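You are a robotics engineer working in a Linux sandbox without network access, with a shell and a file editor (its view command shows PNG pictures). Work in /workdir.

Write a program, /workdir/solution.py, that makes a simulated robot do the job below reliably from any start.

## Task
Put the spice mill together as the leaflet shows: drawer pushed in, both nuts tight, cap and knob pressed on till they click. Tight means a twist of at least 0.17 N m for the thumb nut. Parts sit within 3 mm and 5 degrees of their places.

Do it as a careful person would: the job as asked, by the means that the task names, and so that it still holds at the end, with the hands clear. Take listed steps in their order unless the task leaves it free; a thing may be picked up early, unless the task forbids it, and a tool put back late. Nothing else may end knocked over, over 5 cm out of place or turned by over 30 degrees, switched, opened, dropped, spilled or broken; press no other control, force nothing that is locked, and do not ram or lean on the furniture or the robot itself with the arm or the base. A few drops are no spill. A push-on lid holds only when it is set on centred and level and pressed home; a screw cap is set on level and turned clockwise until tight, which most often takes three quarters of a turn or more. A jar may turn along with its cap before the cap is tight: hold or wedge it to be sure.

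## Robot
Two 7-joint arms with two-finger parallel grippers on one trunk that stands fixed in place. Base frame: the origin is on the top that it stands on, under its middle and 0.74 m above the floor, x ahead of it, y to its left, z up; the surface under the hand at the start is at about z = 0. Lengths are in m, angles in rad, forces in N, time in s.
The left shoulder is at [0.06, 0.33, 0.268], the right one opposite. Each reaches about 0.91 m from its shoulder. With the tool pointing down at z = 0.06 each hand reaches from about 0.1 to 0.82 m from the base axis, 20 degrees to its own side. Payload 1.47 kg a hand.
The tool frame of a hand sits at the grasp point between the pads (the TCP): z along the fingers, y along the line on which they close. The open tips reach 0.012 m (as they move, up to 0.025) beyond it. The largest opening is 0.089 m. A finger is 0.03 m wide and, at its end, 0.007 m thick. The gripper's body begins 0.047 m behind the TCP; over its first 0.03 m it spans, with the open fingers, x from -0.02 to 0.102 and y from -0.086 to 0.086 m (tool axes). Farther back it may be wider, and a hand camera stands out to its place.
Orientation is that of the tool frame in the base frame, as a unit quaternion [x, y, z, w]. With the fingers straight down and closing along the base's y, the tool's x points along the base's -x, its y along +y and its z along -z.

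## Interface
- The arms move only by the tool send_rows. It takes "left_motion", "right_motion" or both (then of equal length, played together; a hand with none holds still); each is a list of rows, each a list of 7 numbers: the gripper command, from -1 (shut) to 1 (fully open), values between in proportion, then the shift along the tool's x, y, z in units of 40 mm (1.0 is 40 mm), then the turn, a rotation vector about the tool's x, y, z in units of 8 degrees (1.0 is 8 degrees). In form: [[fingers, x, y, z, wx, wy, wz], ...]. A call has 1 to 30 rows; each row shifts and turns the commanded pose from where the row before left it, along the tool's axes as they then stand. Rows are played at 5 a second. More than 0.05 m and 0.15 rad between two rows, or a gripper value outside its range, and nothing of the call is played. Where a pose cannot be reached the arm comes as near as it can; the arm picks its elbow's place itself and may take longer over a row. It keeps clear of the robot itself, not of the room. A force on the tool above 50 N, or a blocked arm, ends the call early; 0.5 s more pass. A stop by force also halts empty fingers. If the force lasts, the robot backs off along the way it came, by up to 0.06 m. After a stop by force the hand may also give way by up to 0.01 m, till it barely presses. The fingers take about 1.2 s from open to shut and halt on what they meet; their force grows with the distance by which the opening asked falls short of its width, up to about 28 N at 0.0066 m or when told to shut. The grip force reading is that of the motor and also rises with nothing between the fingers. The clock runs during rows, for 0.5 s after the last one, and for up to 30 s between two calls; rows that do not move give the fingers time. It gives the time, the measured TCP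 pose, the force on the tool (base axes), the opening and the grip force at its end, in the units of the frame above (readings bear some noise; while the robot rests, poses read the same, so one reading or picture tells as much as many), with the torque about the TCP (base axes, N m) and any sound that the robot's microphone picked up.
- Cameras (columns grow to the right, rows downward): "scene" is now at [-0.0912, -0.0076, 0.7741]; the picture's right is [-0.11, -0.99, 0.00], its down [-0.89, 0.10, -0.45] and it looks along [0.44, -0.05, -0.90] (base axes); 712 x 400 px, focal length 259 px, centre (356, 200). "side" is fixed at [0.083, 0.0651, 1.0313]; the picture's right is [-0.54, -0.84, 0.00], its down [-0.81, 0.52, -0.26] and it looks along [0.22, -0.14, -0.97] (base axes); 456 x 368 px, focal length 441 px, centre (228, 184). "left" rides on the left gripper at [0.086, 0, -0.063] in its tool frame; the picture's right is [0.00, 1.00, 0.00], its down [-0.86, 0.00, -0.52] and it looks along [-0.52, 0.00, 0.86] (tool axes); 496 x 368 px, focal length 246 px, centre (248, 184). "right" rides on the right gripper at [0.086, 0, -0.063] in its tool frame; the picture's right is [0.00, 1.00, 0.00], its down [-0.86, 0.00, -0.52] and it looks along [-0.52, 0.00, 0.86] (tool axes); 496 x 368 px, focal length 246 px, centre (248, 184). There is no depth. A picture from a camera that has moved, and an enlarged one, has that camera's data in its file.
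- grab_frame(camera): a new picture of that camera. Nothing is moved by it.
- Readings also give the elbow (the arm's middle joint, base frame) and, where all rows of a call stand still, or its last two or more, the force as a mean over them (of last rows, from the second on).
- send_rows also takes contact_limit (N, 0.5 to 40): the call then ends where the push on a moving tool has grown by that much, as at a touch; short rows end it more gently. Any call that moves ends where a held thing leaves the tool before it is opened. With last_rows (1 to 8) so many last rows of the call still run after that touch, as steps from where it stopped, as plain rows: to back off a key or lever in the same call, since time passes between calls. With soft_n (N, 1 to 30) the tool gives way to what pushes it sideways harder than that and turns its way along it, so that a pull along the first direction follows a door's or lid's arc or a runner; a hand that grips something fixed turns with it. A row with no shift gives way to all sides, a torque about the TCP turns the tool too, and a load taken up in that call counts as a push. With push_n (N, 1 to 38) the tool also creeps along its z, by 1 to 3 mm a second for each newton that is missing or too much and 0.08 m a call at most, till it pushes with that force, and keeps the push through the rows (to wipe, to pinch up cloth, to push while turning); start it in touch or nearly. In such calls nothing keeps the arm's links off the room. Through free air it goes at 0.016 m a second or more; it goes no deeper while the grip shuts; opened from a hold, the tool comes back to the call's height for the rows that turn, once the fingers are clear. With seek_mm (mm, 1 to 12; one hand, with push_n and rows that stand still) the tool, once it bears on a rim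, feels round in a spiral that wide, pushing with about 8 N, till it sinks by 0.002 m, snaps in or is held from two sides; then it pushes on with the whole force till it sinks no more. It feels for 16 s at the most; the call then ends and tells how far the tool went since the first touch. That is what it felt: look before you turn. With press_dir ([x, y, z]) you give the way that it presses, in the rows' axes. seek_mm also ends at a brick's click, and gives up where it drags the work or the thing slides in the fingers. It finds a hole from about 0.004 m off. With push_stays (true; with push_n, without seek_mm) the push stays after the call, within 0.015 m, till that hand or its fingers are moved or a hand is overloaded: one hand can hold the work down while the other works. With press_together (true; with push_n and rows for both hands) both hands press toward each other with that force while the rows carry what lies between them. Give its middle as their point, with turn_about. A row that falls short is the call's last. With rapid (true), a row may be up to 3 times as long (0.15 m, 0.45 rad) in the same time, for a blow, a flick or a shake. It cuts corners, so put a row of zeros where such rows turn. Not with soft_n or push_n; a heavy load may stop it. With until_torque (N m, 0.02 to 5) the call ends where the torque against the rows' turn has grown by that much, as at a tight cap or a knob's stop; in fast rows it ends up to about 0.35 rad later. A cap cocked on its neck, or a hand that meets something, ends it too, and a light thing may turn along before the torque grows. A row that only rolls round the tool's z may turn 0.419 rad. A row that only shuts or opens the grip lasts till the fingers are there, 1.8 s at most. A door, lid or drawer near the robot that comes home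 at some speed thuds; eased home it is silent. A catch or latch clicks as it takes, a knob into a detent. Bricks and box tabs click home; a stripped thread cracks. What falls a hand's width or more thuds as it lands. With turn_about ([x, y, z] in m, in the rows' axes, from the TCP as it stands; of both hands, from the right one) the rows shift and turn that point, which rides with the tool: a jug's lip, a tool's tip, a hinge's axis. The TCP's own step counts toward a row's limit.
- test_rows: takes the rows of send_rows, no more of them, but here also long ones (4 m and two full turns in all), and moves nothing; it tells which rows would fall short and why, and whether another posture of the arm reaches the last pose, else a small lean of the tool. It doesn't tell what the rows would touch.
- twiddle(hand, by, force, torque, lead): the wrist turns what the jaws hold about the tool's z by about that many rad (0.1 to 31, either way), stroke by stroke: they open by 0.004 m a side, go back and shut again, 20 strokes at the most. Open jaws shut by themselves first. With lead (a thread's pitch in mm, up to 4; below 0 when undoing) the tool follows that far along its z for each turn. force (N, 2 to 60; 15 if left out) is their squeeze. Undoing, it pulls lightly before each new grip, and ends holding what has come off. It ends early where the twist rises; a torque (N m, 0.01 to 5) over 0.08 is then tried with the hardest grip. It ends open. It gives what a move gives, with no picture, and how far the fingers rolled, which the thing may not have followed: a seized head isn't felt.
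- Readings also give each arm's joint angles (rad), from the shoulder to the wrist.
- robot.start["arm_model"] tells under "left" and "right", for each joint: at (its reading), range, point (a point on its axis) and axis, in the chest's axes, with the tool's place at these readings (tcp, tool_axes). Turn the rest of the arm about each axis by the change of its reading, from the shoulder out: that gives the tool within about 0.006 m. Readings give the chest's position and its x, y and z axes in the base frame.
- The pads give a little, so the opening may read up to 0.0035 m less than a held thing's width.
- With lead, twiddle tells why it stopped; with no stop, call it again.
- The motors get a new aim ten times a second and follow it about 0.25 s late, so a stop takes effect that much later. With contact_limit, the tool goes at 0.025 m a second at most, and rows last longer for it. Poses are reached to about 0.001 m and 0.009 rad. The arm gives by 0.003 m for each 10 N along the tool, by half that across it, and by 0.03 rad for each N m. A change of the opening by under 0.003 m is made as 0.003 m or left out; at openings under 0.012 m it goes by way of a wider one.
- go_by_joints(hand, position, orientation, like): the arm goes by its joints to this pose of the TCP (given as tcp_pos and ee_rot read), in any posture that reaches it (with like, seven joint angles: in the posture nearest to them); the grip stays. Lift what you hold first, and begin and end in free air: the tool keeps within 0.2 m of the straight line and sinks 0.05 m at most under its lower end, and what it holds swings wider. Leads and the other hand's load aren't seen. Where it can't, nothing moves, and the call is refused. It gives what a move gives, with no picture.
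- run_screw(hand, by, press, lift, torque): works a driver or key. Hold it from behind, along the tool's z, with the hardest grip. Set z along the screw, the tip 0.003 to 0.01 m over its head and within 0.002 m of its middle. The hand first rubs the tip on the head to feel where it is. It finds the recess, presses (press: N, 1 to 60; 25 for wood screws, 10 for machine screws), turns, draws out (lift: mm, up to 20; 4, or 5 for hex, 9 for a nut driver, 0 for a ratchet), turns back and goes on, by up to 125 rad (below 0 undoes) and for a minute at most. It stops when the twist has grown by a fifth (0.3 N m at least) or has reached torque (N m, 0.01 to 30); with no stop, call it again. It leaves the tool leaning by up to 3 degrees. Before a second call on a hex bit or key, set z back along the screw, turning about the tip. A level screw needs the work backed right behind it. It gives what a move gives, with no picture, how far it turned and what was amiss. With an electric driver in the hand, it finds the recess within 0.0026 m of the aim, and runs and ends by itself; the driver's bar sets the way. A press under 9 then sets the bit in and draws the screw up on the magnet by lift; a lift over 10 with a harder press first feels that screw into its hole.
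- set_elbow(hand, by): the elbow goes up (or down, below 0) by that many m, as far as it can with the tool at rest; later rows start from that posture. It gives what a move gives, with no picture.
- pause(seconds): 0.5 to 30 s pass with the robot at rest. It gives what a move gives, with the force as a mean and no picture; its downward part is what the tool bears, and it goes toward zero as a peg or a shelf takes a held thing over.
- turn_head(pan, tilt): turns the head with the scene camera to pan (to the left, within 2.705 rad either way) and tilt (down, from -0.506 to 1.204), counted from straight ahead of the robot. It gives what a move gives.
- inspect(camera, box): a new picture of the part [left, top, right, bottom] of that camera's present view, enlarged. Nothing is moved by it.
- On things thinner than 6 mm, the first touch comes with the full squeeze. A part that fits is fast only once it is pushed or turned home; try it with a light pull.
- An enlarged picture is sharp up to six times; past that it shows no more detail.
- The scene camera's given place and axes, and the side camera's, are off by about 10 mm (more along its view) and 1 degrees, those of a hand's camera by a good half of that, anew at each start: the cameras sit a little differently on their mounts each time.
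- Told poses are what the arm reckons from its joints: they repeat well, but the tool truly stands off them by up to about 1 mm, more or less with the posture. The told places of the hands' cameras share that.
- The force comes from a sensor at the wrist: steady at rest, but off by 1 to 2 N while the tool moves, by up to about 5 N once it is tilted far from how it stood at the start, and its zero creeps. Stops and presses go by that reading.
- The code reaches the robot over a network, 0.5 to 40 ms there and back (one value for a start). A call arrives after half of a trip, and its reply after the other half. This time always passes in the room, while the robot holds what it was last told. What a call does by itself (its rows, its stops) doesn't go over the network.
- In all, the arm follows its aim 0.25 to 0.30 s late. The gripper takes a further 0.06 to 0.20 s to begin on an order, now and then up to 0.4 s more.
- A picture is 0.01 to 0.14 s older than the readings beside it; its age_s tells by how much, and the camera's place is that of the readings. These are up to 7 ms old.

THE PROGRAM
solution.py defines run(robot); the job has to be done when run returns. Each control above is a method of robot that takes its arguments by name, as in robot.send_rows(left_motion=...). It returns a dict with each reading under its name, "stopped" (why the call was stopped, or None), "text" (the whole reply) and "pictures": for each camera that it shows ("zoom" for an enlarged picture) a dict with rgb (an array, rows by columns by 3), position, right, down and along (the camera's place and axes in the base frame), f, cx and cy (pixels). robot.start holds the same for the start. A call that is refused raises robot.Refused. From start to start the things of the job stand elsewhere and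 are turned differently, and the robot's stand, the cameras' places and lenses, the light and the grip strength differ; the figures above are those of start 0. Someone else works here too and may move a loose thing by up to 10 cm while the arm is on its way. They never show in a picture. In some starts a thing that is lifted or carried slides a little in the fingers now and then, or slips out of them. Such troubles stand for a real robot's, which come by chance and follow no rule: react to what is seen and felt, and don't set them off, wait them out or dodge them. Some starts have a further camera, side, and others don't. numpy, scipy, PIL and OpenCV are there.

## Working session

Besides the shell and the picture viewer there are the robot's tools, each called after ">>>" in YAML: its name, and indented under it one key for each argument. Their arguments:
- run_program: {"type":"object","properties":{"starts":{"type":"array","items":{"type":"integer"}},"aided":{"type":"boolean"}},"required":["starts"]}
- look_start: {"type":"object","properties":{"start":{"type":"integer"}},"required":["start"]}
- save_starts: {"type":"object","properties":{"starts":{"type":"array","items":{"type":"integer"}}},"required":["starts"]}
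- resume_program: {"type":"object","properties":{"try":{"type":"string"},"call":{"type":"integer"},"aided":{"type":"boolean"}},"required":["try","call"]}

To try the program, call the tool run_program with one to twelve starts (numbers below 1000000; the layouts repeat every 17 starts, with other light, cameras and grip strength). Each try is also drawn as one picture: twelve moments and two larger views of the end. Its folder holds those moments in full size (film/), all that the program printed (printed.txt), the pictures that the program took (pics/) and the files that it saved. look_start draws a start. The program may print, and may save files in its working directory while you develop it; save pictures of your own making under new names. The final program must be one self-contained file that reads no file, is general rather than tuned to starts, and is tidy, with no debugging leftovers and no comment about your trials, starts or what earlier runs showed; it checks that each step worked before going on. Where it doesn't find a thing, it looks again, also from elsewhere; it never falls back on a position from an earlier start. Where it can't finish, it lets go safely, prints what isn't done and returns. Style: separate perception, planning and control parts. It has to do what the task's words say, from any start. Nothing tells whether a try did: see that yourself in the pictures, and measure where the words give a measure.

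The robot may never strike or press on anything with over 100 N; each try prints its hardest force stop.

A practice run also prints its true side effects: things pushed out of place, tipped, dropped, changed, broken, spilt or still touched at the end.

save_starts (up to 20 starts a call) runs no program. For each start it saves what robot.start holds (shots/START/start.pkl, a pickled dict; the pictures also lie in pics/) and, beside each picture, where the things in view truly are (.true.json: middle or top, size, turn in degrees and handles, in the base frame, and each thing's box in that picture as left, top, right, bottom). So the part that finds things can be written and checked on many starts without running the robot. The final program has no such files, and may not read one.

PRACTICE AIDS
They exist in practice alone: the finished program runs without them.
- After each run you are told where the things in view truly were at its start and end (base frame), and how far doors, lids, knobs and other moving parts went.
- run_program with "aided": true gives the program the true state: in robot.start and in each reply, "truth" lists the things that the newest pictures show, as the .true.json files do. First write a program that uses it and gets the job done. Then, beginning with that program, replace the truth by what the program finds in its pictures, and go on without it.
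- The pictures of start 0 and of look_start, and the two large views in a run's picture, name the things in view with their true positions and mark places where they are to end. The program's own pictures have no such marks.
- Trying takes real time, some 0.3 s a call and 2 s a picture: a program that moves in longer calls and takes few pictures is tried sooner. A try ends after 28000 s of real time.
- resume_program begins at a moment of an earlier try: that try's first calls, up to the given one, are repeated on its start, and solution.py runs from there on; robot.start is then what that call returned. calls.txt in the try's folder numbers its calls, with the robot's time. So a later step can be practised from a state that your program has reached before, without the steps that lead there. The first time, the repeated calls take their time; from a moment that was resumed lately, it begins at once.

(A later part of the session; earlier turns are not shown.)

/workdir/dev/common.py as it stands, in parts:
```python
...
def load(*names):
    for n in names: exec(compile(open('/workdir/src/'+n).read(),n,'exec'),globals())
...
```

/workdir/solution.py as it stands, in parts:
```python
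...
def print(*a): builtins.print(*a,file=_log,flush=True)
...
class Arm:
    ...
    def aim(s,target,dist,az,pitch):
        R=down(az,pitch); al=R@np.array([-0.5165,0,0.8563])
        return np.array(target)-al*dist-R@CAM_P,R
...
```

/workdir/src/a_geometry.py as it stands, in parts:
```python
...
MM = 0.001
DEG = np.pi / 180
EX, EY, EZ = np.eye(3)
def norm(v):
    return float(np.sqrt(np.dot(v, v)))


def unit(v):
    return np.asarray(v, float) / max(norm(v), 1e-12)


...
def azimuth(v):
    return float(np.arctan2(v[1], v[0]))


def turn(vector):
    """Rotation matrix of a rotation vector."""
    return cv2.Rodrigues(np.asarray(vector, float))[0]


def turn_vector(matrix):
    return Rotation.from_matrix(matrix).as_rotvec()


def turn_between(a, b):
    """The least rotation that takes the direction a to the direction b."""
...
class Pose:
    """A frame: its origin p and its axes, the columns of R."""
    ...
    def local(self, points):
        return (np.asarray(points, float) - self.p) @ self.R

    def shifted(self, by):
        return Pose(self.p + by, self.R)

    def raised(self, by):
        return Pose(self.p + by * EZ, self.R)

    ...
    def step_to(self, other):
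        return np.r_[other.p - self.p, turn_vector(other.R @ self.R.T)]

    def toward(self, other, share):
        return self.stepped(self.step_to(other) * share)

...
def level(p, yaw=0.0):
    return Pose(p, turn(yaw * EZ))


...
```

```bash
cd /workdir; cut -c1-150 runs/009_start0/log.txt
```

```text
right go [ 0.62 -0.16  0.01  2.42  0.    0.88  1.67] [ 0.38 -0.1   0.16] err [-0.6  0.5 -0.2] [-0.1   0.06 -0.1 ] F [0.1 0.1 0. ] M [-0.01  0.02  0.  
go [-0.6  0.5 -0.2] [-0.1   0.06  0.1 ] [0 0 0 0 0 0 0] 2.4
y+.3 [-0.3 -0.2  0.1] [ 0.   0.  -0.1] [-2 -2  0  0  2  0  0] 3.2
y+.3 [-0.3 -0.5  0.1] [-0.1   0.06 -0.1 ] [-2 -2  0  0  2  0  0] 4.0
y+.3 [0.  0.3 0.1] [-0.1   0.06 -0.1 ] [-2  0  1 -2  2  0  2] 4.8
y+.3 [ 0.  -0.1  0.1] [-0.1   0.06 -0.1 ] [-2  0  0 -2  2  0  2] 5.5
y+.3 [-0.1  0.7  0. ] [-0.1   0.06 -0.1 ] [ 0  2  1 -4  2  0  4] 6.3
y+.3 [0.  0.4 0.1] [-0.1   0.06 -0.1 ] [ 0  2  1 -4  2  0  4] 7.1
y+.3 [0.  0.1 0.1] [-0.1   0.06 -0.1 ] [ 0  2  1 -4  2  0  4] 7.9
y+.3 [0.  0.7 0.2] [-0.1   0.06 -0.1 ] [ 0  5  3 -7  2  0  6] 8.7
y+.3 [0.1 0.3 0.2] [-0.1   0.06 -0.1 ] [ 0  5  3 -7  2  0  6] 9.5
y+.3 [0.1 0.  0.2] [-0.1   0.06 -0.1 ] [ 0  5  3 -7  2  0  6] 10.3
y+.3 [0.1 1.1 0. ] [-0.1   0.06 -0.1 ] [ 2  7  5 -9  2  0  7] 11.1
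y+.3 [0.2 0.7 0. ] [-0.1   0.06 -0.1 ] [ 0  7  5 -9  2  0  7] 11.9
y+.3 [0.2 0.4 0. ] [-0.1   0.06 -0.1 ] [ 0  7  5 -9  2  0  7] 12.7
y+.3 [ 0.1  1.2 -0.1] [-0.1   0.06 -0.1 ] [  2   9   5 -11   2   0  11] 13.5
y-.3 [ 0.2  1.4 -0.1] [-0.1   0.06 -0.1 ] [  2   9   5 -11   2   0   9] 14.3
y-.3 [0.2 0.7 0. ] [-0.1   0.06 -0.1 ] [ 0  7  5 -9  2  0  7] 15.1
y-.3 [0.2 1.1 0. ] [-0.1   0.06 -0.1 ] [ 0  7  5 -9  2  0  7] 15.8
y-.3 [0.2 1.4 0. ] [-0.1   0.06 -0.1 ] [ 0  7  5 -9  2  0  7] 16.6
y-.3 [ 0.1  0.5 -0.2] [-0.1   0.06 -0.1 ] [ 0  5  3 -6  2  0  6] 17.4
y-.3 [ 0.   0.9 -0.2] [-0.1   0.06 -0.1 ] [ 0  5  3 -7  2  0  6] 18.2
y-.3 [ 0.1  0.1 -0.2] [ 0.   0.  -0.1] [-2  4  3 -4  2  0  4] 19.0
y-.3 [ 0.   0.5 -0.2] [-0.1   0.06 -0.1 ] [-2  4  3 -4  2  0  4] 19.8
z-.3 [0.  0.5 0.1] [-0.1   0.06 -0.1 ] [-2  4  3 -4  2  0  4] 20.6
z-.3 [0.  0.5 0.4] [-0.1   0.06 -0.1 ] [-2  4  3 -4  2  0  4] 21.4
z-.3 [-0.1  0.7 -0.4] [-0.1   0.06 -0.1 ] [-2  5  3 -2  2 -4  4] 22.2
z-.3 [-0.1  0.7 -0. ] [-0.1   0.06 -0.1 ] [-2  5  3 -2  2 -4  4] 23.0
z-.3 [-0.1  0.7  0.3] [-0.1   0.06 -0.1 ] [-2  5  3 -2  2 -4  4] 23.8
z-.3 [-0.1  0.7  0.6] [-0.1   0.06 -0.1 ] [-2  5  3 -2  2 -4  4] 24.6
z-.3 [ 0.   0.5 -0.3] [-0.1   0.06 -0.1 ] [-2  7  3  0  2 -7  6] 25.3
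z-.3 [ 0.   0.5 -0. ] [-0.1   0.06 -0.1 ] [-2  7  3 -2  2 -7  4] 26.1
z-.3 [0.  0.5 0.3] [-0.1   0.06 -0.1 ] [-2  7  3 -2  2 -7  4] 26.9
z-.3 [-0.1  0.6 -0.4] [-0.1   0.06 -0.1 ] [ -2   9   3   0   2 -11   6] 27.7
off[0, 0, 10] [-0.4  0.4 -0.3] [ 0.   0.  -0.1] [ -2 -10   3 -13   2  21   4] 28.5
back [-0.1  0.6  0.5] [-0.1   0.06 -0.1 ] [-3  7  5  0  2 -7  4] 29.3
off[0, 0, 10] [-0.4  0.5 -0.1] [ 0.   0.  -0.1] [ -5 -10   7 -13   4  21   4] 30.1
back [0.6 0.8 0.5] [ 0.   0.  -0.1] [-5  9  7 -2  2 -7  4] 30.9
off[0, 0, 20] [0.1 0.  0.4] [ 0.   0.  -0.1] [ -9 -26   8 -30   4  52   0] 31.7
back [ 0.3  0.1 -0.2] [-0.1   0.06 -0.1 ] [-10   9  12   0   2  -9   2] 32.5
off[10, 10, 10] [ 0.3  0.1 -0.1] [-0.1   0.06 -0.1 ] [-10  39  15 -63   0  24   9] 33.2
back [-0.1 -0.1 -0.5] [ 0.   0.  -0.1] [-14   7  14   1   4 -11   2] 34.0
off[10, 10, 10] [ 0.4  0.1 -0.1] [-0.1   0.06 -0.1 ] [-12  39  19 -63   0  24   9] 34.8
back [0.4 0.4 0.1] [ 0.   0.  -0.1] [-15   9  15   0   4 -11   2] 35.6
off[-10, 5, 10] [0.6 0.6 0.4] [ 0.  0. -0.] [ -5 -26  31   1   9  22  23] 36.4
back [ 0.7  0.1 -0.1] [ 0.06  0.1  -0.1 ] [-19  11  19  -2   6  -9   0] 37.2
off[0, 0, 3] [ 0.4  0.2 -0.3] [ 0.   0.  -0.1] [-19   4  19  -6   6   0   0] 38.0
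back [ 0.   0.6 -0.5] [-0.1   0.06 -0.1 ] [-19   9  21   0   4 -11   2] 38.8
off[0, 0, 3] [-0.3  0.7 -0.5] [ 0.   0.  -0.1] [-19   4  21  -4   6  -2   2] 39.6
back [0.  0.5 0.3] [-0.1   0.06 -0.1 ] [-19   7  21   0   6  -7   2] 40.4
gj up [ 0.5  0.2 -0.4] [ 0.   0.  -0.1] [-21  -9  21 -14   6  21   0] 41.2
gj [ 0.3  0.1 -0.3] [-0.1   0.06 -0.1 ] [-21   9  22   0   6  -9   0] 42.0
gj up [ 0.1 -0.3  0.4] [ 0.   0.  -0.1] [-22 -10  22 -13   7  22  -1] 42.9
gj [ 0.3 -0.2 -0.3] [-0.1   0.06 -0.1 ] [-24   7  24   0   6  -9   0] 43.7
gj up [-0.3  0.2 -0. ] [ 0.   0.  -0.1] [-24 -10  26 -13   7  21  -1] 44.6
gj [ 0.2  0.3 -0.3] [-0.1   0.06 -0.1 ] [-26   9  26   0   6  -9   0] 45.4
```

```bash
cd /workdir
cat > src/0_head.py <<'EOF'
"""Put the spice mill together as its leaflet shows."""
import itertools

import cv2
import numpy as np
from scipy.spatial import cKDTree
from scipy.spatial.transform import Rotation
EOF
cat > src/k_kinematics.py <<'EOF'
# ======================================================================================
# Planning: kinematics
# ======================================================================================
def orthonormal(matrix):
    u, _, v = np.linalg.svd(matrix)
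    return u @ v


def pointing_down(camera_side, pitch=0.0):
    """Tool axes with the camera toward an azimuth; a positive pitch raises the camera."""
    return turn(camera_side * EZ) @ np.diag([1.0, -1.0, -1.0]) @ turn(pitch * EY)


def tip_reach(opening):
    """How far the finger tips stand beyond the TCP: they swing on links."""
    link, pivot = 55 * MM, 9 * MM
    return np.sqrt(link ** 2 - (opening / 2 - pivot) ** 2) - 30 * MM


class Chain:
    """The joints of one arm."""

    def __init__(self, model, chest):
        self.at, self.limits = np.array(model["at"]), np.array(model["range"])
        self.points = chest(model["point"])
        self.axes = np.array([unit(chest.R @ axis) for axis in model["axis"]])
        self.tool = chest * Pose(model["tcp"], orthonormal(np.array(model["tool_axes"]).T))
        self.skews = np.cross(np.eye(3)[None], self.axes[:, None])
        self.squares = self.skews @ self.skews

    def forward(self, joints):
        """The tool's pose, and a point on each joint's axis with that axis."""
        by = (joints - self.at)[:, None, None]
        turns = np.eye(3) + np.sin(by) * self.skews + (1 - np.cos(by)) * self.squares
        shifts = self.points - np.einsum("ijk,ik->ij", turns, self.points)
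        R, p = np.eye(3), np.zeros(3)
        points, axes = np.empty((7, 3)), np.empty((7, 3))
        for i in range(7):
            points[i], axes[i] = R @ self.points[i] + p, R @ self.axes[i]
            p, R = p + R @ shifts[i], R @ turns[i]
        return Pose(p, R) * self.tool, points, axes

    def follow(self, pose, joints, swivel=None, margin=0.08):
        """Joint angles near the given ones that reach the pose, or None."""
        weights = np.array([1, 1, 1, 0.3, 0.3, 0.3])
        low, high = self.limits[:, 0] + margin, self.limits[:, 1] - margin
        for count in range(40):
            tool, points, axes = self.forward(joints)
            error = np.r_[pose.p - tool.p, cv2.Rodrigues(pose.R @ tool.R.T)[0].ravel()] * weights
            jacobian = np.hstack([np.cross(axes, tool.p - points), axes]).T * weights[:, None]
            inverse = jacobian.T @ np.linalg.inv(jacobian @ jacobian.T + 1e-5 * np.eye(6))
            step = inverse @ error
            if swivel is not None and count < 25:
                step += (np.eye(7) - inverse @ jacobian)[2] * (swivel - joints[2])
            moved = np.clip(joints + step * min(1, 0.4 / max(np.abs(step).max(), 1e-9)), low, high)
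            joints, change = moved, np.abs(moved - joints).max()
            if change < 2e-3:
                break
        return joints if norm(error) < 1.5 * MM else None

    def solve(self, pose):
        """Joint angles with the elbow up that reach the pose, or None."""
        wrist = pose.p - 0.2 * pose.R[:, 2]
        swing = azimuth(wrist - self.points[0]) * self.axes[0, 2]
        seed = np.array([swing, -0.3, 0, 2.1, 0, 1.2, 0])
        tool, _, axes = self.forward(seed)
        side = turn_between(pose.R[:, 2], tool.R[:, 2]) @ pose.R[:, 0]
        seed[6] = np.clip(np.arctan2(np.cross(tool.R[:, 0], side) @ axes[6], tool.R[:, 0] @ side), -2.9, 2.9)
        return self.follow(pose, seed, swivel=0.0)
EOF
cat > dev/hand0.py <<'EOF'
import builtins, pickle, time
_log=open("log.txt","w")
def log(*a): builtins.print(*a,file=_log,flush=True)
np.set_printoptions(precision=2,suppress=True,linewidth=200)
WIDEST=0.0887
class Hand:
    def __init__(s,robot,side):
        s.robot,s.side=robot,side
        s.chain=Chain(pickle.load(open('/workdir/shots/0/start.pkl','rb'))['arm_model'][side],Pose([0,0,0.268]))
        s.read(robot.start); s.aim=s.pose; s.g=-1.0 if s.gf>8 else 2*s.op/WIDEST-1; s.g=min(1,s.g); s.ref=s.pose
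    def read(s,r):
        s.r=r; k=s.side
        s.pose=Pose(r[k+'_tcp_pos'],Rotation.from_quat(r[k+'_ee_rot']).as_matrix()); s.F=np.array(r[k+'_force']); s.M=np.array(r[k+'_moment'])
        s.op=r[k+'_opening']; s.q=np.array(r[k+'_joint angles']); s.gf=r[k+'_grip_force']; return r
    def rep(s,tag,ref=None):
        if ref is not None: s.ref=ref
        e=s.ref.step_to(s.pose)
        known=('left_','right_','chest','head','time','text','pictures','stopped','truth','left ','right ')
        extra=[l for l in s.r['text'].split('\n') if not l.startswith(known) and l.strip()]
        log(s.side[0],tag,'e',np.round(e[:3]*1000,1),np.round(e[3:]/DEG,1),'F',s.F,'M',s.M,'op',round(s.op*1000,1),s.gf,'t',s.r['time'],'|'.join(extra)[:260])
    def rows(s,target,step=0.045,astep=0.14):
        d=s.aim.step_to(target); n=max(1,int(np.ceil(max(norm(d[:3])/step,norm(d[3:])/astep))))
        P=[s.aim.toward(target,k/n) for k in range(n+1)]
        return [[float(x) for x in (s.g,*(a.local(b.p)/0.04),*(turn_vector(a.R.T@b.R)/(8*DEG)))] for a,b in zip(P,P[1:])]
    def send(s,rows,**k): return s.read(s.robot.send_rows(**{s.side+'_motion':rows},**k))
    def move(s,target,tag=None,step=0.045,astep=0.14,still=0,**k):
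        rows=s.rows(target,step,astep)+[[s.g,0,0,0,0,0,0]]*still
        for i in range(0,len(rows),30):
            r=s.send(rows[i:i+30],**k)
            if r['stopped']: break
        s.aim=s.pose if r['stopped'] or 'push_n' in k or 'soft_n' in k else target
        if tag: s.rep(tag)
        return r
    def go(s,target):
        q=s.chain.solve(target); assert q is not None,target.p
        s.read(s.robot.go_by_joints(hand=s.side,position=[float(x) for x in target.p],orientation=[float(x) for x in Rotation.from_matrix(target.R).as_quat()],like=[float(x) for x in q])); s.aim=target
    def grip(s,w,tag=None):
        s.g=float(np.clip(2*w/WIDEST-1,-1,1)); s.send([[s.g,0,0,0,0,0,0]]*1)
        if w==0: s.send([[s.g,0,0,0,0,0,0]]*2)
        if tag: s.rep(tag)
    def weigh(s,tag): s.read(s.robot.pause(seconds=1)); s.rep(tag)
    def shot(s,P,half):
        C=s.pose([0.086,0,-0.063]); d=(np.array(P)-C)@s.pose.R; z=d@[-0.5165,0,0.8563]; f=245.9
        u=248+f*d[1]/z; v=184+f*(d@[-0.8563,0,-0.5165])/z; h=f*half/z
        box=[int(np.clip(u-h*1.35,0,490)),int(np.clip(v-h,0,360)),int(np.clip(u+h*1.35,5,496)),int(np.clip(v+h,5,368))]
        r=s.robot.inspect(camera=s.side,box=box); return r
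def truth(robot,*names):
    r=robot.grab_frame(camera='scene')
    for t in r.get('truth',[]):
        if any(n in t['name'] for n in names): log('   TRUE',{k:v for k,v in t.items() if k not in('box','size')})
def grasp(point,w,side,pitch=0.0,dx=0.0):
    """tool pose whose finger tips (at opening w) are centred on point"""
    R=pointing_down(side,pitch); return Pose(np.array(point)-R[:,2]*tip_reach(w)-R[:,0]*dx,R)
def pick(H,part,G,w,tag,extra=0.016,high=0.3):
    T=part*G; H.go(Pose([*T.p[:2],high],T.R)); H.grip(min(WIDEST,w+extra)); H.go(T.raised(0.08)); H.weigh('empty'); H.move(T.raised(0.02)); H.ref=T; H.move(T,'at '+tag,contact_limit=4)
    H.grip(0,'shut'); H.move(T.raised(0.08)); H.weigh('lifted'); H.move(Pose([*T.p[:2],high],T.R))
CASE=level([.3799,-.030,.012],-90*DEG)
EOF
cat > dev/e1.py <<'EOF'
def run(robot):
    L,R=Hand(robot,'left'),Hand(robot,'right')
    L.go(Pose([0.33,0.36,0.31],pointing_down(0)))
    nut=level([.287,-.059,.012]); G=grasp([0,0,.010],.023,-90*DEG)
    pick(R,nut,G,.023,'nut',high=0.2)
    T=level([.33,-.2,.012])*G; R.go(T.raised(0.1)); R.move(T.raised(.006)); R.ref=T; R.move(T.raised(-.003),'nut down',contact_limit=2); R.grip(.04,'open'); R.move(T.raised(0.2))
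    dr=level([.2365,-.306,.012],62.7*DEG); G=grasp([0,.018,.014],.08,-90*DEG)
    pick(R,dr,G,.08,'drawer',high=0.2)
    seat=CASE*Pose([0,-.0548,.0095]); pre=seat*Pose([0,-.11,0])*G
    R.go(pre.raised(0.12)); R.move(pre.raised(0.003)); R.shot(seat([0,0,.02]),0.07)
    R.ref=pre; R.move(seat*Pose([0,-.088,.001])*G,'mouth',contact_limit=4)
    R.move(seat*Pose([0,-.088,-.005])*G,'floor',contact_limit=2)
    R.move(seat*Pose([0,-.088,.008])*G,'roof',contact_limit=2)
    R.move(seat*Pose([0,-.088,.001])*G,'mid')
    R.move(seat*Pose([0.005,-.088,.001])*G,'side+',contact_limit=2)
    R.move(seat*Pose([-0.005,-.088,.001])*G,'side-',contact_limit=2)
    R.move(seat*Pose([0,-.088,.001])*G,'mid')
    R.move(seat*Pose([0,-.045,.001])*G,'in',contact_limit=4)
    truth(robot,'case','drawer')
    R.grip(WIDEST,'open'); R.move(R.aim.raised(0.1)); truth(robot,'case','drawer')
    R.grip(0); P=grasp([0,-.0303-.016,.012],0,-90*DEG); R.move((seat*Pose([0,-.06,0])*P).raised(.08)); R.move(seat*Pose([0,-.055,0])*P); R.ref=seat*P
    R.move(seat*Pose([0,-.015,0])*P,'push',contact_limit=6)
    R.move(seat*Pose([0,.004,0])*P,'home',contact_limit=3,step=0.003); R.weigh('rest')
    R.move(seat*Pose([0,-.02,0])*P); R.move(R.aim.raised(.2)); truth(robot,'case','drawer')
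EOF
cat > dev/mk.sh <<'EOF'
#!/bin/bash
cd /workdir; cat src/0_head.py src/a_geometry.py src/k_kinematics.py dev/hand0.py dev/$1.py > solution.py
EOF
chmod +x dev/mk.sh; dev/mk.sh e1; cd /tmp && python3 -c "
exec(open('/workdir/solution.py').read())
s=pickle.load(open('/workdir/shots/0/start.pkl','rb'))
for side in ('left','right'):
  c=Chain(s['arm_model'][side],Pose([0,0,.268])); t=time.time()
  for az in range(-180,180,45): print(side,az,c.solve(Pose([.38,-.03,.15],pointing_down(az*DEG,0.3))))
  print(time.time()-t)
print(tip_reach(.0887),tip_reach(.024),tip_reach(0))
"
```

```text
left -180 [ 0.75  0.29 -0.    1.89  0.22  1.2  -2.49]
left -135 [ 0.73  0.15 -0.    2.11  0.38  0.93 -1.86]
left -90 [ 0.79  0.02 -0.    2.33  0.37  0.61 -1.07]
left -45 [ 0.85 -0.02  0.    2.41 -0.04  0.45  0.1 ]
left 0 [ 0.92  0.04  0.    2.3  -0.39  0.66  1.21]
left 45 [ 0.96  0.17  0.    2.08 -0.36  0.98  1.96]
left 90 [ 0.92  0.3   0.    1.86 -0.19  1.23  2.58]
left 135 None
0.008678674697875977
right -180 [ 0.66  0.17 -0.    2.05  0.2   1.17 -2.58]
right -135 None
right -90 [ 0.85  0.16  0.    2.06 -0.21  1.16  2.53]
right -45 [ 0.88  0.02  0.    2.26 -0.38  0.92  1.91]
right 0 [ 0.82 -0.11  0.    2.47 -0.39  0.61  1.12]
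right 45 [ 0.75 -0.16 -0.    2.56  0.02  0.43 -0.05]
right 90 [ 0.68 -0.1  -0.    2.46  0.4   0.63 -1.2 ]
right 135 [ 0.63  0.03 -0.    2.25  0.37  0.94 -1.96]
0.010129213333129883
0.012135228728464266 0.024918120870983926 0.024258639865002145
```

>>> run_program:
  starts: [0]
  aided: true

```text
start 0: the program crashed; ended at 29 s after 19 calls; force stops 0; side effects: none; picture: runs/010_start0/film.png
truly, at the start (base frame, m): spice mill case middle [0.38, -0.03, 0.058], turned -90.0 degrees; mill drawer middle [0.207, -0.291, 0.033], turned 63.0 degrees; cone spindle middle [0.426, 0.122, 0.067], turned 7.0 degrees; burr ring middle [0.381, 0.277, 0.025], turned 158.0 degrees; mill hopper middle [0.225, 0.194, 0.038], turned -156.0 degrees; setting wheel middle [0.468, -0.154, 0.016], turned 110.0 degrees; mill crank middle [0.411, -0.314, 0.025], turned 159.0 degrees; thumb nut middle [0.287, -0.059, 0.023], turned -139.0 degrees; thumb nut middle [0.256, -0.156, 0.023], turned -143.0 degrees; spindle cap middle [0.165, 0.042, 0.01], turned 95.0 degrees; crank knob middle [0.204, -0.101, 0.032], turned -69.0 degrees; spice mill leaflet middle [0.609, -0.01, 0.133], turned -88.0 degrees; spice mill board middle [0.33, -0.03, 0.011], turned -90.0 degrees
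truly, at the end (base frame, m): spice mill case middle [0.38, -0.03, 0.058], turned -90.0 degrees; mill drawer middle [0.207, -0.291, 0.033], turned 63.0 degrees; cone spindle middle [0.426, 0.122, 0.067], turned 7.0 degrees; burr ring middle [0.381, 0.277, 0.025], turned 159.0 degrees; mill hopper middle [0.225, 0.194, 0.038], turned -156.0 degrees; setting wheel middle [0.468, -0.154, 0.016], turned 110.0 degrees; mill crank middle [0.411, -0.314, 0.025], turned 159.0 degrees; thumb nut middle [0.287, -0.059, 0.023], turned -139.0 degrees; thumb nut middle [0.256, -0.156, 0.023], turned -143.0 degrees; spindle cap middle [0.165, 0.042, 0.01], turned 95.0 degrees; crank knob middle [0.204, -0.101, 0.032], turned -68.0 degrees; spice mill board middle [0.33, -0.03, 0.011], turned -90.0 degrees
Traceback (most recent call last):
  File "solution.py", line 350, in run
    pick(R,dr,G,.08,'drawer',high=0.2)
    ~~~~^^^^^^^^^^^^^^^^^^^^^^^^^^^^^^
  File "solution.py", line 340, in pick
    T=part*G; H.go(Pose([*T.p[:2],high],T.R)); H.grip(min(WIDEST,w+extra)); H.go(T.raised(0.08)); H.weigh('empty'); H.move(T.raised(0.02)); H.ref=T; H.move(T,'at '+tag,contact_limit=4)
                                                                            ~~~~^^^^^^^^^^^^^^^^
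  File "solution.py", line 320, in go
    q=s.chain.solve(target); assert q is not None,target.p
                                    ^^^^^^^^^^^^^
AssertionError: [ 0.22 -0.3   0.12]
```

```bash
cd /workdir; cut -c1-330 runs/010_start0/log.txt; ls runs/010_start0/pics
```

```text
r empty e [-146.8  270.6 -185.4] [-0.  0. 90.] F [ 0.2 -0.1  0. ] M [0.01 0.03 0.  ] op 39.3 0.1 t 10.3 
r at nut e [-0.3 -0.3 25.2] [ 0.2 -1.2 -0.2] F [-1.5  0.1  0.5] M [ 0.01 -0.03  0.01] op 38.7 0.1 t 12.2 
r shut e [ 0.  -0.2 25.3] [-0.1 -0.1 -0.2] F [0.1 0.2 0.1] M [-0.02  0.01  0.  ] op 0.0 22.4 t 14.6 
r lifted e [ 0.8  0.6 80.5] [-0.3  1.1  0.2] F [ 0.  -0.1  0.2] M [0.02 0.   0.  ] op 0.0 22.4 t 17.1 
r nut down e [-0.3 -0.2 -2.8] [-0.1  0.2 -0.2] F [0. 0. 0.] M [0. 0. 0.] op 0.0 22.5 t 21.5 
r open e [-0.3 -0.1 -2.8] [-0.   0.2 -0.2] F [0.  0.  0.2] M [0. 0. 0.] op 40.0 0.1 t 23.1 
000_left.json
000_left.png
000_right.json
000_right.png
000_scene.json
000_scene.png
000_side.json
000_side.png
```

```bash
cd /tmp && cat /workdir/runs/010_start0/calls.txt | cut -c1-200 | sed -n 4,12p; python3 -c "
exec(open('/workdir/solution.py').read())
s=pickle.load(open('/workdir/shots/0/start.pkl','rb'))
c=Chain(s['arm_model']['right'],Pose([0,0,.268]))
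for z in (0.035,0.12,0.2,0.33):
  print('z',z)
  for r in (.12,.16,.2,.24,.28,.32,.4,.5,.6,.65,.7,.74,.78): print(r,c.solve(Pose([.06+r,-.33,z],pointing_down(0))),c.solve(Pose([.06+r,-.33,z],pointing_down(0,-.4))))
" | head -60
```

```text
4 8.7 s go_by_joints
5 10.3 s pause
6 11.3 s send_rows
7 12.2 s send_rows
8 13.6 s send_rows
9 14.6 s send_rows
10 15.6 s send_rows
11 17.1 s pause
12 18.1 s send_rows
z 0.035
0.12 None None
0.16 None [ 0.   -0.3   0.    2.98  0.    0.86  0.  ]
0.2 None [ 0.   -0.16  0.    2.84  0.    0.85  0.  ]
0.24 [ 0.   -0.34  0.    3.06  0.    0.43  0.  ] [ 0.   -0.03  0.    2.71  0.    0.87  0.  ]
0.28 [ 0.   -0.19  0.    2.92  0.    0.41  0.  ] [0.   0.08 0.   2.57 0.   0.9  0.  ]
0.32 [ 0.   -0.06  0.    2.79  0.    0.42  0.  ] [0.   0.18 0.   2.42 0.   0.94 0.  ]
0.4 [0.   0.15 0.   2.51 0.   0.48 0.  ] [0.   0.39 0.   2.11 0.   1.04 0.  ]
0.5 [0.   0.4  0.   2.12 0.   0.61 0.  ] [ 0.    0.66 -0.    1.65  0.    1.23  0.  ]
0.6 [ 0.    0.67 -0.    1.67  0.    0.8   0.  ] [ 0.    1.07 -0.    0.93  0.    1.54  0.  ]
0.65 [ 0.    0.84 -0.    1.37  0.    0.93  0.  ] None
0.7 [ 0.    1.07 -0.    0.96  0.    1.12  0.  ] None
0.74 None None
0.78 None None
z 0.12
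0.12 None [ 0.   -0.83  0.    3.    0.    1.38  0.  ]
0.16 None [ 0.   -0.62  0.    2.88  0.    1.27  0.  ]
0.2 [ 0.   -0.95  0.    3.08  0.    1.02  0.  ] [ 0.   -0.44  0.    2.76  0.    1.21  0.  ]
0.24 [ 0.   -0.7   0.    2.97  0.    0.88  0.  ] [ 0.   -0.28  0.    2.64  0.    1.19  0.  ]
0.28 [ 0.   -0.5   0.    2.85  0.    0.8   0.  ] [ 0.   -0.14  0.    2.5   0.    1.18  0.  ]
0.32 [ 0.   -0.34  0.    2.72  0.    0.76  0.  ] [ 0.   -0.02  0.    2.37  0.    1.19  0.  ]
0.4 [ 0.   -0.07  0.    2.45  0.    0.75  0.  ] [0.   0.22 0.   2.06 0.   1.26 0.  ]
0.5 [0.   0.23 0.   2.08 0.   0.83 0.  ] [ 0.    0.54 -0.    1.6   0.    1.41  0.  ]
0.6 [ 0.    0.54 -0.    1.62  0.    0.98  0.  ] [ 0.    1.   -0.    0.81  0.    1.73  0.  ]
0.65 [ 0.    0.72 -0.    1.32  0.    1.1   0.  ] None
0.7 [ 0.    0.99 -0.    0.86  0.    1.29  0.  ] None
0.74 None None
0.78 None None
z 0.2
0.12 [ 0.   -1.51  0.    2.99  0.    1.67  0.  ] [ 0.   -0.93  0.    2.81  0.    1.67  0.  ]
0.16 [ 0.   -1.27  0.    2.94  0.    1.47  0.  ] [ 0.   -0.74  0.    2.72  0.    1.57  0.  ]
0.2 [ 0.   -1.04  0.    2.88  0.    1.31  0.  ] [ 0.   -0.57  0.    2.61  0.    1.5   0.  ]
0.24 [ 0.   -0.84  0.    2.79  0.    1.19  0.  ] [ 0.   -0.42  0.    2.5   0.    1.46  0.  ]
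0.28 [ 0.   -0.65  0.    2.69  0.    1.1   0.  ] [ 0.   -0.27  0.    2.38  0.    1.44  0.  ]
0.32 [ 0.   -0.49  0.    2.58  0.    1.05  0.  ] [ 0.   -0.14  0.    2.24  0.    1.43  0.  ]
0.4 [ 0.   -0.2   0.    2.34  0.    1.    0.  ] [0.   0.12 0.   1.95 0.   1.47 0.  ]
0.5 [0.   0.13 0.   1.97 0.   1.04 0.  ] [ 0.    0.47 -0.    1.47  0.    1.61  0.  ]
0.6 [ 0.    0.46 -0.    1.5   0.    1.18  0.  ] None
0.65 [ 0.    0.67 -0.    1.17  0.    1.3   0.  ] None
0.7 [ 0.    1.11 -0.    0.4   0.    1.63  0.  ] None
0.74 None None
0.78 None None
z 0.33
0.12 [ 0.   -1.26  0.    2.55  0.    1.85  0.  ] [ 0.   -0.88  0.    2.41  0.    2.01  0.  ]
0.16 [ 0.   -1.12  0.    2.52  0.    1.74  0.  ] [ 0.   -0.74  0.    2.34  0.    1.94  0.  ]
0.2 [ 0.   -0.97  0.    2.48  0.    1.64  0.  ] [ 0.   -0.6   0.    2.26  0.    1.88  0.  ]
0.24 [ 0.   -0.83  0.    2.41  0.    1.55  0.  ] [ 0.   -0.46  0.    2.16  0.    1.84  0.  ]
0.28 [ 0.   -0.68  0.    2.34  0.    1.49  0.  ] [ 0.   -0.33  0.    2.05  0.    1.82  0.  ]
0.32 [ 0.   -0.54  0.    2.25  0.    1.44  0.  ] [ 0.   -0.19  0.    1.93  0.    1.81  0.  ]
0.4 [ 0.   -0.27  0.    2.03  0.    1.38  0.  ] [ 0.    0.08 -0.    1.62  0.    1.84  0.  ]
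0.5 [ 0.    0.07 -0.    1.66  0.    1.41  0.  ] [ 0.    0.5  -0.    1.05  0.    2.    0.  ]
0.6 [ 0.    0.47 -0.    1.11  0.    1.55  0.  ] None
0.65 None None
0.7 None None
0.74 None None
0.78 None None
```

```bash
cd /workdir; sed -i "s/'t',s.r\['time'\],'|'/'t',s.r['time'],(s.r['stopped'] or '')[:60],'|'/" dev/hand0.py; cat > dev/e2.py <<'EOF'
def run(robot):
    L,R=Hand(robot,'left'),Hand(robot,'right')
    L.go(Pose([0.33,0.36,0.31],pointing_down(0)))
    for p in ([.287,-.059,.06],[.40,-.2,.06]):
      T=Pose(p,pointing_down(-90*DEG)); R.go(T.raised(.15)); R.ref=T
      for step,still in ((.045,0),(.045,1),(.02,0),(.01,0)):
        R.go(T.raised(.08)); R.ref=T.raised(.08); R.rep('go'); R.ref=T.raised(.02); R.move(T.raised(.02),'mv %s %s'%(step,still),step=step,still=still); log(R.q)
        if step==.045 and still==0 and p[0]>.3: R.weigh('pause')
        R.ref=T; R.move(T,'guard',contact_limit=3)
      R.go(T.raised(.15))
    log(R.r['text'])
EOF
dev/mk.sh e2
```

```text
(no output)
```

>>> run_program:
  starts: [0]
  aided: true

```text
start 0: the program ran to its end; ended at 41 s after 30 calls; force stops 0; side effects: none; picture: runs/011_start0/film.png
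truly, at the start (base frame, m): spice mill case middle [0.38, -0.03, 0.058], turned -90.0 degrees; mill drawer middle [0.207, -0.291, 0.033], turned 63.0 degrees; cone spindle middle [0.426, 0.122, 0.067], turned 7.0 degrees; burr ring middle [0.381, 0.277, 0.025], turned 158.0 degrees; mill hopper middle [0.225, 0.194, 0.038], turned -156.0 degrees; setting wheel middle [0.468, -0.154, 0.016], turned 110.0 degrees; mill crank middle [0.411, -0.314, 0.025], turned 159.0 degrees; thumb nut middle [0.287, -0.059, 0.023], turned -139.0 degrees; thumb nut middle [0.256, -0.156, 0.023], turned -143.0 degrees; spindle cap middle [0.165, 0.042, 0.01], turned 95.0 degrees; crank knob middle [0.204, -0.101, 0.032], turned -69.0 degrees; spice mill leaflet middle [0.609, -0.01, 0.133], turned -88.0 degrees; spice mill board middle [0.33, -0.03, 0.011], turned -90.0 degrees
truly, at the end (base frame, m): spice mill case middle [0.38, -0.03, 0.058], turned -90.0 degrees; mill drawer middle [0.207, -0.291, 0.033], turned 63.0 degrees; cone spindle middle [0.426, 0.122, 0.067], turned 7.0 degrees; burr ring middle [0.381, 0.277, 0.025], turned 158.0 degrees; mill hopper middle [0.225, 0.194, 0.038], turned -156.0 degrees; setting wheel middle [0.468, -0.154, 0.016], turned 110.0 degrees; mill crank middle [0.41, -0.314, 0.025], turned 159.0 degrees; thumb nut middle [0.287, -0.059, 0.023], turned -139.0 degrees; thumb nut middle [0.256, -0.156, 0.023], turned -143.0 degrees; spindle cap middle [0.165, 0.042, 0.01], turned 95.0 degrees; crank knob middle [0.204, -0.101, 0.032], turned -69.0 degrees; spice mill board middle [0.33, -0.03, 0.011], turned -90.0 degrees; spice mill leaflet middle [0.609, -0.01, 0.133], turned -88.0 degrees
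```

```bash
cd /workdir; cut -c1-230 runs/011_start0/log.txt | grep -v "^left"
```

```text
r go e [-0.2  0.1  0. ] [ 0.   0.  -0.2] F [0.2 0.  0.1] M [0.01 0.02 0.  ] op 88.7 0.1 t 7.1  
r mv 0.045 0 e [ 9.8  1.5 15.9] [ 0.6 -2.7 -1.3] F [  7.7 -12.   29.8] M [-0.3  -1.25 -0.34] op 89.2 0.1 t 8.1  
[ 0.79 -0.15  0.08  2.65 -0.03  0.61  2.48]
r guard e [ 9.8  1.  36.1] [ 0.6 -3.6 -1.5] F [-0.7 -1.8  3.4] M [-0.06 -0.13 -0.08] op 89.5 0.1 t 9.1 stopped in row 1 (right hand): the force on the tool changed 
r go e [0.3 0.4 0.1] [ 0.2 -0.1 -0. ] F [0.  0.  0.2] M [0.   0.01 0.  ] op 88.7 0.0 t 10.2  
r mv 0.045 1 e [ 9.6  1.5 15.9] [ 0.6 -2.9 -1.1] F [  7.4 -10.5  28.8] M [-0.27 -1.21 -0.3 ] op 89.2 0.1 t 11.3  
[ 0.77 -0.16  0.1   2.65 -0.03  0.61  2.48]
r guard e [10.1  1.3 36.1] [ 0.6 -3.6 -1.3] F [-0.8 -1.   3.1] M [-0.07 -0.1  -0.05] op 89.5 0.0 t 12.3 stopped in row 1 (right hand): the force on the tool changed 
r go e [0.3 0.1 0.4] [ 0.2 -0.1  0.2] F [0.  0.1 0.4] M [-0.01 -0.01 -0.01] op 88.7 0.1 t 13.3  
r mv 0.02 0 e [10.1  1.6 15.7] [ 0.6 -2.7 -0.9] F [  7.6 -12.3  28.7] M [-0.25 -1.19 -0.32] op 89.2 0.0 t 14.7  
[ 0.81 -0.15  0.06  2.65 -0.04  0.61  2.48]
r guard e [10.8  1.3 35.5] [ 0.6 -3.6 -1.2] F [-1.2 -1.5  3.6] M [-0.03 -0.14 -0.06] op 89.2 0.0 t 15.7 stopped in row 1 (right hand): the force on the tool changed 
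r go e [-0.3  0.  -0.2] [ 0.1 -0.4 -0. ] F [ 0.  -0.1  0.2] M [0.02 0.   0.  ] op 88.7 0.0 t 16.7  
r mv 0.01 0 e [ 8.8  1.6 15.8] [ 0.6 -3.2 -1.1] F [  7.  -12.   29.5] M [-0.22 -1.25 -0.31] op 89.2 0.2 t 18.8  
[ 0.79 -0.16  0.09  2.65 -0.04  0.61  2.49]
r guard e [ 9.3  1.5 35.9] [ 0.5 -3.7 -1.3] F [-0.6 -1.6  3.4] M [-0.06 -0.12 -0.08] op 89.5 0.0 t 19.7 stopped in row 1 (right hand): the force on the tool changed 
r go e [0.1 0.4 0.1] [-0.2 -0.  -0.1] F [ 0.   0.  -0.1] M [0. 0. 0.] op 88.7 0.1 t 23.6  
r mv 0.045 0 e [ 0.4 -0.3 -0.3] [-0.2 -0.  -0.1] F [-0.3 -0.3 -0.2] M [ 0.05 -0.04  0.  ] op 88.7 0.1 t 24.6  
[ 0.32 -0.08  0.04  2.61  0.    0.61  1.94]
r pause e [ 0.4 -0.2  0. ] [-0.1 -0.1 -0.1] F [0.2 0.  0.1] M [-0.01  0.02  0.  ] op 88.7 0.2 t 26.1  
r guard e [-0.2  0.1  0.3] [-0.1 -0.1 -0.1] F [0.1 0.1 0. ] M [-0.03  0.02  0.  ] op 88.7 0.1 t 27.5  
r go e [0.3 0.1 0.8] [ 0.  -0.3 -0.1] F [ 0.2 -0.2  0.1] M [0.03 0.03 0.  ] op 88.7 0.1 t 28.6  
r mv 0.045 1 e [-0.3 -0.2  0. ] [-0.1 -0.1 -0.1] F [0.  0.1 0. ] M [-0.01 -0.01  0.  ] op 88.7 0.0 t 29.8  
[ 0.31 -0.08  0.06  2.62  0.    0.6   1.94]
r guard e [-0.7 -0.5 -0.2] [-0.1 -0.1 -0.1] F [0.1 0.1 0. ] M [-0.02  0.01  0.01] op 88.7 0.1 t 31.2  
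r go e [0.6 0.4 0.3] [-0.1 -0.2 -0.1] F [ 0.1 -0.1  0.3] M [0.01 0.   0.  ] op 88.7 0.0 t 32.3  
r mv 0.02 0 e [-0.5 -0.1 -0.3] [-0.2 -0.  -0.1] F [-0.2 -0.1  0. ] M [ 0.02 -0.03  0.01] op 88.7 0.0 t 33.7  
[ 0.37 -0.08 -0.01  2.62 -0.01  0.61  1.94]
r guard e [ 0.  -0.4  0. ] [-0.1 -0.1 -0.1] F [-0.1 -0.1  0.2] M [ 0.02 -0.01  0.  ] op 88.7 0.0 t 35.1  
r go e [-0.2 -0.2  0.5] [-0.1 -0.2 -0.1] F [0.2 0.1 0.1] M [-0.02  0.01  0.  ] op 88.7 0.1 t 36.2  
r mv 0.01 0 e [-0.6 -0.1 -0.3] [-0.1 -0.1 -0.2] F [ 0.   0.  -0.4] M [ 0.01  0.01 -0.01] op 88.7 0.2 t 38.2  
[ 0.36 -0.08  0.01  2.62 -0.    0.6   1.94]
r guard e [ 0.1 -0.3 -0.3] [-0.1 -0.1 -0.2] F [0.2 0.  0. ] M [0.   0.02 0.  ] op 88.7 0.1 t 39.6  
time: 40.9
right_tcp_pos: [0.3998, -0.2, 0.2105]
right_ee_rot: [-0.707, 0.708, -0.003, 0.001]
right_force: [0.3, 0.1, 0.4]
right_moment: [-0.01, 0.04, 0.0]
right_opening: 0.0887
right_grip_force: 0.0
right_joint angles: [0.344, -0.342, 0.023, 2.438, 0.005, 1.04, 1.934]
right_elbow: [0.0138, -0.3448, 0.5619]
chest position: [0.0, 0.0003, 0.2681]
chest axes: [[1.0, -0.0001, 0.0], [0.0001, 1.0, 0.0], [0.0, 0.0, 1.0]]
head pan, tilt: [-0.11, 1.108]
```

```bash
cd /workdir; python3 - <<'EOF'
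s=open('dev/e1.py').read()
s=s.replace("G=grasp([0,0,.010],.023,-90*DEG)","G=grasp([0,0,.010],.023,180*DEG)")
s=s.replace("    dr=level","    R.go(Pose([0.33,-0.45,0.31],pointing_down(0))); R=L\n    dr=level")
s=s.replace("T=level([.33,-.2,.012])*G","T=level([.33,-.2,.012],-1.5)*G")
open('dev/e1.py','w').write(s)
EOF
dev/mk.sh e1
```

```text
(no output)
```

>>> run_program:
  starts: [0]
  aided: true

```text
start 0: the program ran to its end; ended at 78 s after 54 calls; force stops 0; side effects: none; picture: runs/012_start0/film.png
truly, at the start (base frame, m): spice mill case middle [0.38, -0.03, 0.058], turned -90.0 degrees; mill drawer middle [0.207, -0.291, 0.033], turned 63.0 degrees; cone spindle middle [0.426, 0.122, 0.067], turned 7.0 degrees; burr ring middle [0.381, 0.277, 0.025], turned 158.0 degrees; mill hopper middle [0.225, 0.194, 0.038], turned -156.0 degrees; setting wheel middle [0.468, -0.154, 0.016], turned 110.0 degrees; mill crank middle [0.411, -0.314, 0.025], turned 159.0 degrees; thumb nut middle [0.287, -0.059, 0.023], turned -139.0 degrees; thumb nut middle [0.256, -0.156, 0.023], turned -143.0 degrees; spindle cap middle [0.165, 0.042, 0.01], turned 95.0 degrees; crank knob middle [0.204, -0.101, 0.032], turned -69.0 degrees; spice mill leaflet middle [0.609, -0.01, 0.133], turned -88.0 degrees; spice mill board middle [0.33, -0.03, 0.011], turned -90.0 degrees
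truly, at the end (base frame, m): spice mill case middle [0.38, -0.03, 0.058], turned -90.0 degrees; mill drawer middle [0.358, -0.03, 0.043], turned -90.0 degrees; cone spindle middle [0.426, 0.122, 0.067], turned 7.0 degrees; burr ring middle [0.381, 0.277, 0.025], turned 159.0 degrees; mill hopper middle [0.225, 0.194, 0.038], turned -156.0 degrees; setting wheel middle [0.468, -0.154, 0.016], turned 110.0 degrees; mill crank middle [0.411, -0.314, 0.025], turned 159.0 degrees; thumb nut middle [0.33, -0.199, 0.023], turned 135.0 degrees; thumb nut middle [0.256, -0.156, 0.023], turned -143.0 degrees; spindle cap middle [0.165, 0.042, 0.01], turned 95.0 degrees; crank knob middle [0.204, -0.101, 0.032], turned -68.0 degrees; spice mill board middle [0.33, -0.03, 0.011], turned -90.0 degrees; spice mill leaflet middle [0.609, -0.01, 0.133], turned -88.0 degrees
```

```bash
cd /workdir; cut -c1-260 runs/012_start0/log.txt; ls runs/012_start0/pics | grep png
```

```text
r empty e [-146.6  270.6 -185.1] [-0.1 -0.2  0.1] F [ 0.1 -0.1  0.2] M [0.01 0.   0.  ] op 39.3 0.1 t 14.2  
r at nut e [ 0.3 -0.4 -0.6] [-0.2  0.   0.1] F [0.1 0.1 0.1] M [-0.01  0.01  0.  ] op 39.3 0.1 t 16.6  
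r shut e [-0.1 -0.3  0.5] [-0.2  0.   0.1] F [ 0.1 -0.2  0.2] M [-0.01  0.02  0.  ] op 23.5 27.6 t 18.9  
r lifted e [ 0.3  0.  80.3] [-0.2  0.   0.1] F [-0.1  0.  -0.4] M [-0.01 -0.02  0.01] op 23.5 27.7 t 21.5  
r nut down e [0.6 0.4 0.4] [ 0.1  0.1 -0.1] F [-0.3 -0.1  0.5] M [ 0.   -0.02  0.  ] op 23.5 28.1 t 26.8 stopped in row 1 (right hand): the force on the tool changed 
r open e [-0.2  0.5  0.4] [ 0.1  0.1 -0.1] F [0.1 0.1 0. ] M [-0.02  0.01  0.  ] op 40.5 0.0 t 28.0  
l empty e [-163.  -375.8 -190.1] [  0.2   0.1 152.8] F [-0.1 -0.1  0. ] M [0.01 0.01 0.  ] op 88.7 0.1 t 38.9  
l at drawer e [-0.3  0.2 -0.2] [-0.1  0.   0.1] F [ 0.1 -0.1  0.4] M [0.01 0.03 0.  ] op 88.7 0.0 t 41.4  
l shut e [-0.3  0.2  0.2] [-0.1  0.   0.1] F [0.2 0.1 0.4] M [-0.02  0.04  0.  ] op 80.0 27.5 t 44.3  
l lifted e [-0.2  0.  79.9] [-0.1  0.   0.1] F [ 0.2  0.  -0.4] M [-0.01  0.03  0.  ] op 80.0 27.3 t 46.9  
l mouth e [22.1 -0.1  0.9] [-0.1 -0.2  0.2] F [-0.1  0.1 -0.3] M [-0.02  0.01  0.01] op 80.0 27.7 t 54.7  
l floor e [22.4 -0.5 -0. ] [-0.1 -0.2  0.2] F [-0.1 -0.1 -0.4] M [0.   0.01 0.  ] op 80.0 27.4 t 55.7 stopped in row 1 (left hand): the force on the tool changed  
l roof e [22.  -0.1  4.3] [ 0.1  0.1 -0. ] F [ 0.1 -0.3 -0.3] M [0.04 0.04 0.  ] op 80.0 27.0 t 56.7 stopped in row 1 (left hand): the force on the tool changed  
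l mid e [21.7  0.   1. ] [ 0.1  0.2 -0. ] F [ 0.1 -0.1 -0.3] M [0.01 0.03 0.  ] op 80.0 26.9 t 57.5  
l side+ e [21.7 -0.9  0.2] [0.1 0.1 0.1] F [-0.4  1.1  0.1] M [ 0.03 -0.01  0.07] op 80.0 27.5 t 58.5 stopped in row 1 (left hand): the force on the tool changed  
l side- e [21.4  2.   1.1] [-0.   0.1 -0.1] F [-0.1 -0.6  0.1] M [-0.02  0.04 -0.04] op 80.0 27.5 t 59.6 stopped in row 1 (left hand): the force on the tool changed  
l mid e [22.  -0.1  0.4] [ 0.1 -0.3 -0.1] F [-0.1  0.  -0.2] M [ 0.    0.01 -0.01] op 80.0 27.9 t 60.4  
l in e [65.1  0.9  0.7] [ 0.1 -0.3 -0. ] F [-0.3 -0.2 -0.3] M [ 0.03 -0.03  0.01] op 80.0 26.8 t 62.7  
   TRUE {'name': 'spice mill case', 'centre': [0.38, -0.03, 0.058], 'yaw': -90.0, 'tilt': 0, 'foot_top_z': [0.012, 0.103]}
   TRUE {'name': 'mill drawer', 'centre': [0.313, -0.03, 0.043], 'yaw': -90.0, 'tilt': 1, 'foot_top_z': [0.021, 0.065], 'handles': [[0.255, -0.03, 0.043]]}
l open e [65.1  0.7  0.8] [ 0.1 -0.3 -0. ] F [0.  0.1 0.2] M [-0.03  0.01  0.  ] op 88.7 0.1 t 63.9  
   TRUE {'name': 'spice mill case', 'centre': [0.38, -0.03, 0.058], 'yaw': -90.0, 'tilt': 0, 'foot_top_z': [0.012, 0.103]}
   TRUE {'name': 'mill drawer', 'centre': [0.311, -0.03, 0.042], 'yaw': -90.0, 'tilt': 6, 'foot_top_z': [0.014, 0.07], 'handles': [[0.253, -0.03, 0.036]]}
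l push e [-14.6   0.5  -0.8] [-0.1 -0.1 -0. ] F [-0.3  0.   0.5] M [-0.01  0.    0.01] op 0.0 21.8 t 72.3  
l home e [ 1.3  0.  -0.6] [-0.1 -0.1 -0. ] F [-1.2 -0.3  0.4] M [ 0.03 -0.02  0.  ] op 0.0 21.6 t 74.4 stopped in row 7 (left hand): the force on the tool changed  
l rest e [ 1.3  0.  -0.6] [-0.1 -0.1 -0. ] F [-0.6 -0.3  0.4] M [ 0.04 -0.02  0.01] op 0.0 22.1 t 76.0  
   TRUE {'name': 'spice mill case', 'centre': [0.38, -0.03, 0.058], 'yaw': -90.0, 'tilt': 0, 'foot_top_z': [0.012, 0.103]}
   TRUE {'name': 'mill drawer', 'centre': [0.358, -0.03, 0.043], 'yaw': -90.0, 'tilt': 0, 'foot_top_z': [0.022, 0.064], 'handles': [[0.299, -0.03, 0.043]]}
000_left.png
000_right.png
000_scene.png
000_side.png
040_zoom.png
051_scene.png
054_scene.png
066_scene.png
```

```bash
cd /workdir; tail -3 runs/012_start0/calls.txt; cat > dev/e3.py <<'EOF'
def probe(H,T,axes=(0,1),by=.003):
    for a in axes:
        for s in(1,-1):
            H.move(T.shifted(np.eye(3)[a]*s*by),'  probe %d %d'%(a,s),contact_limit=1.5); H.move(T)
def put(H,seat,G,above,tag,limit=4,high=0.33):
    T=seat*G; H.go(Pose([*T.p[:2],high],T.R)); H.go(T.raised(above+.02)); H.ref=T; H.move(T.raised(above),'above '+tag); return T
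def run(robot):
    L,R=Hand(robot,'left'),Hand(robot,'right')
    L.go(Pose([0.33,0.1,0.31],pointing_down(0)))
    sp=level([.42625,.1221,.012],6.7*DEG); G=grasp([0,0,.088],.007,-90*DEG)
    pick(L,sp,G,.007,'spindle',high=0.3)
    T=put(L,CASE*level([0,0,.051],90*DEG),G,.015,'spindle'); L.shot(T.p-[0,0,.1],.04)
    L.move(T.raised(.003),'part',contact_limit=3); probe(L,T.raised(.003))
    L.move(T.raised(-.003),'down',contact_limit=3); truth(robot,'case','spindle'); L.grip(.03,'open'); L.move(T.raised(.08)); truth(robot,'case','spindle')
    ring=level([.381,.27693,.012]); G=grasp([0,0,.0205],.056,-90*DEG,-30*DEG,dx=.008)
    pick(L,ring,G,.056,'ring',high=0.26)
    T=put(L,CASE*level([0,0,.062],90*DEG),G,.105,'ring',high=.26); L.shot(T.p-[0,0,.0],.06)
    L.move(T.raised(.022),'over',contact_limit=3); L.move(T.raised(.008),'part',contact_limit=3); probe(L,T.raised(.008))
    L.move(T.raised(-.003),'down',contact_limit=3); truth(robot,'case','spindle','ring'); L.grip(.075,'open'); L.move(T.raised(.14)); truth(robot,'case','spindle','ring')
    hop=level([.22498,.19402,.012],-156.06*DEG); G=grasp([0,0,.040],.0226,180*DEG)
    pick(L,hop,G,.0226,'hopper',high=0.26,extra=.012)
    T=put(L,CASE*level([0,0,.078],180*DEG),G,.09,'hopper',high=.26); L.shot(T.p-[0,0,.0],.08)
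    L.move(T.raised(.03),'shaft',contact_limit=3); L.move(T.raised(.018),'shaft',contact_limit=3);probe(L,T.raised(.018)); L.move(T.raised(.005),'studs',contact_limit=3)
    L.move(T.raised(-.003),'down',contact_limit=3); truth(robot,'case','spindle','ring','hopper'); L.grip(.036,'open'); L.move(T.raised(.14)); truth(robot,'case','spindle','ring','hopper')
    L.go(Pose([0.33,0.36,0.31],pointing_down(0)))
EOF
dev/mk.sh e3
```

```text
52 76.7 s send_rows
53 78.3 s send_rows
54 78.4 s grab_frame
```

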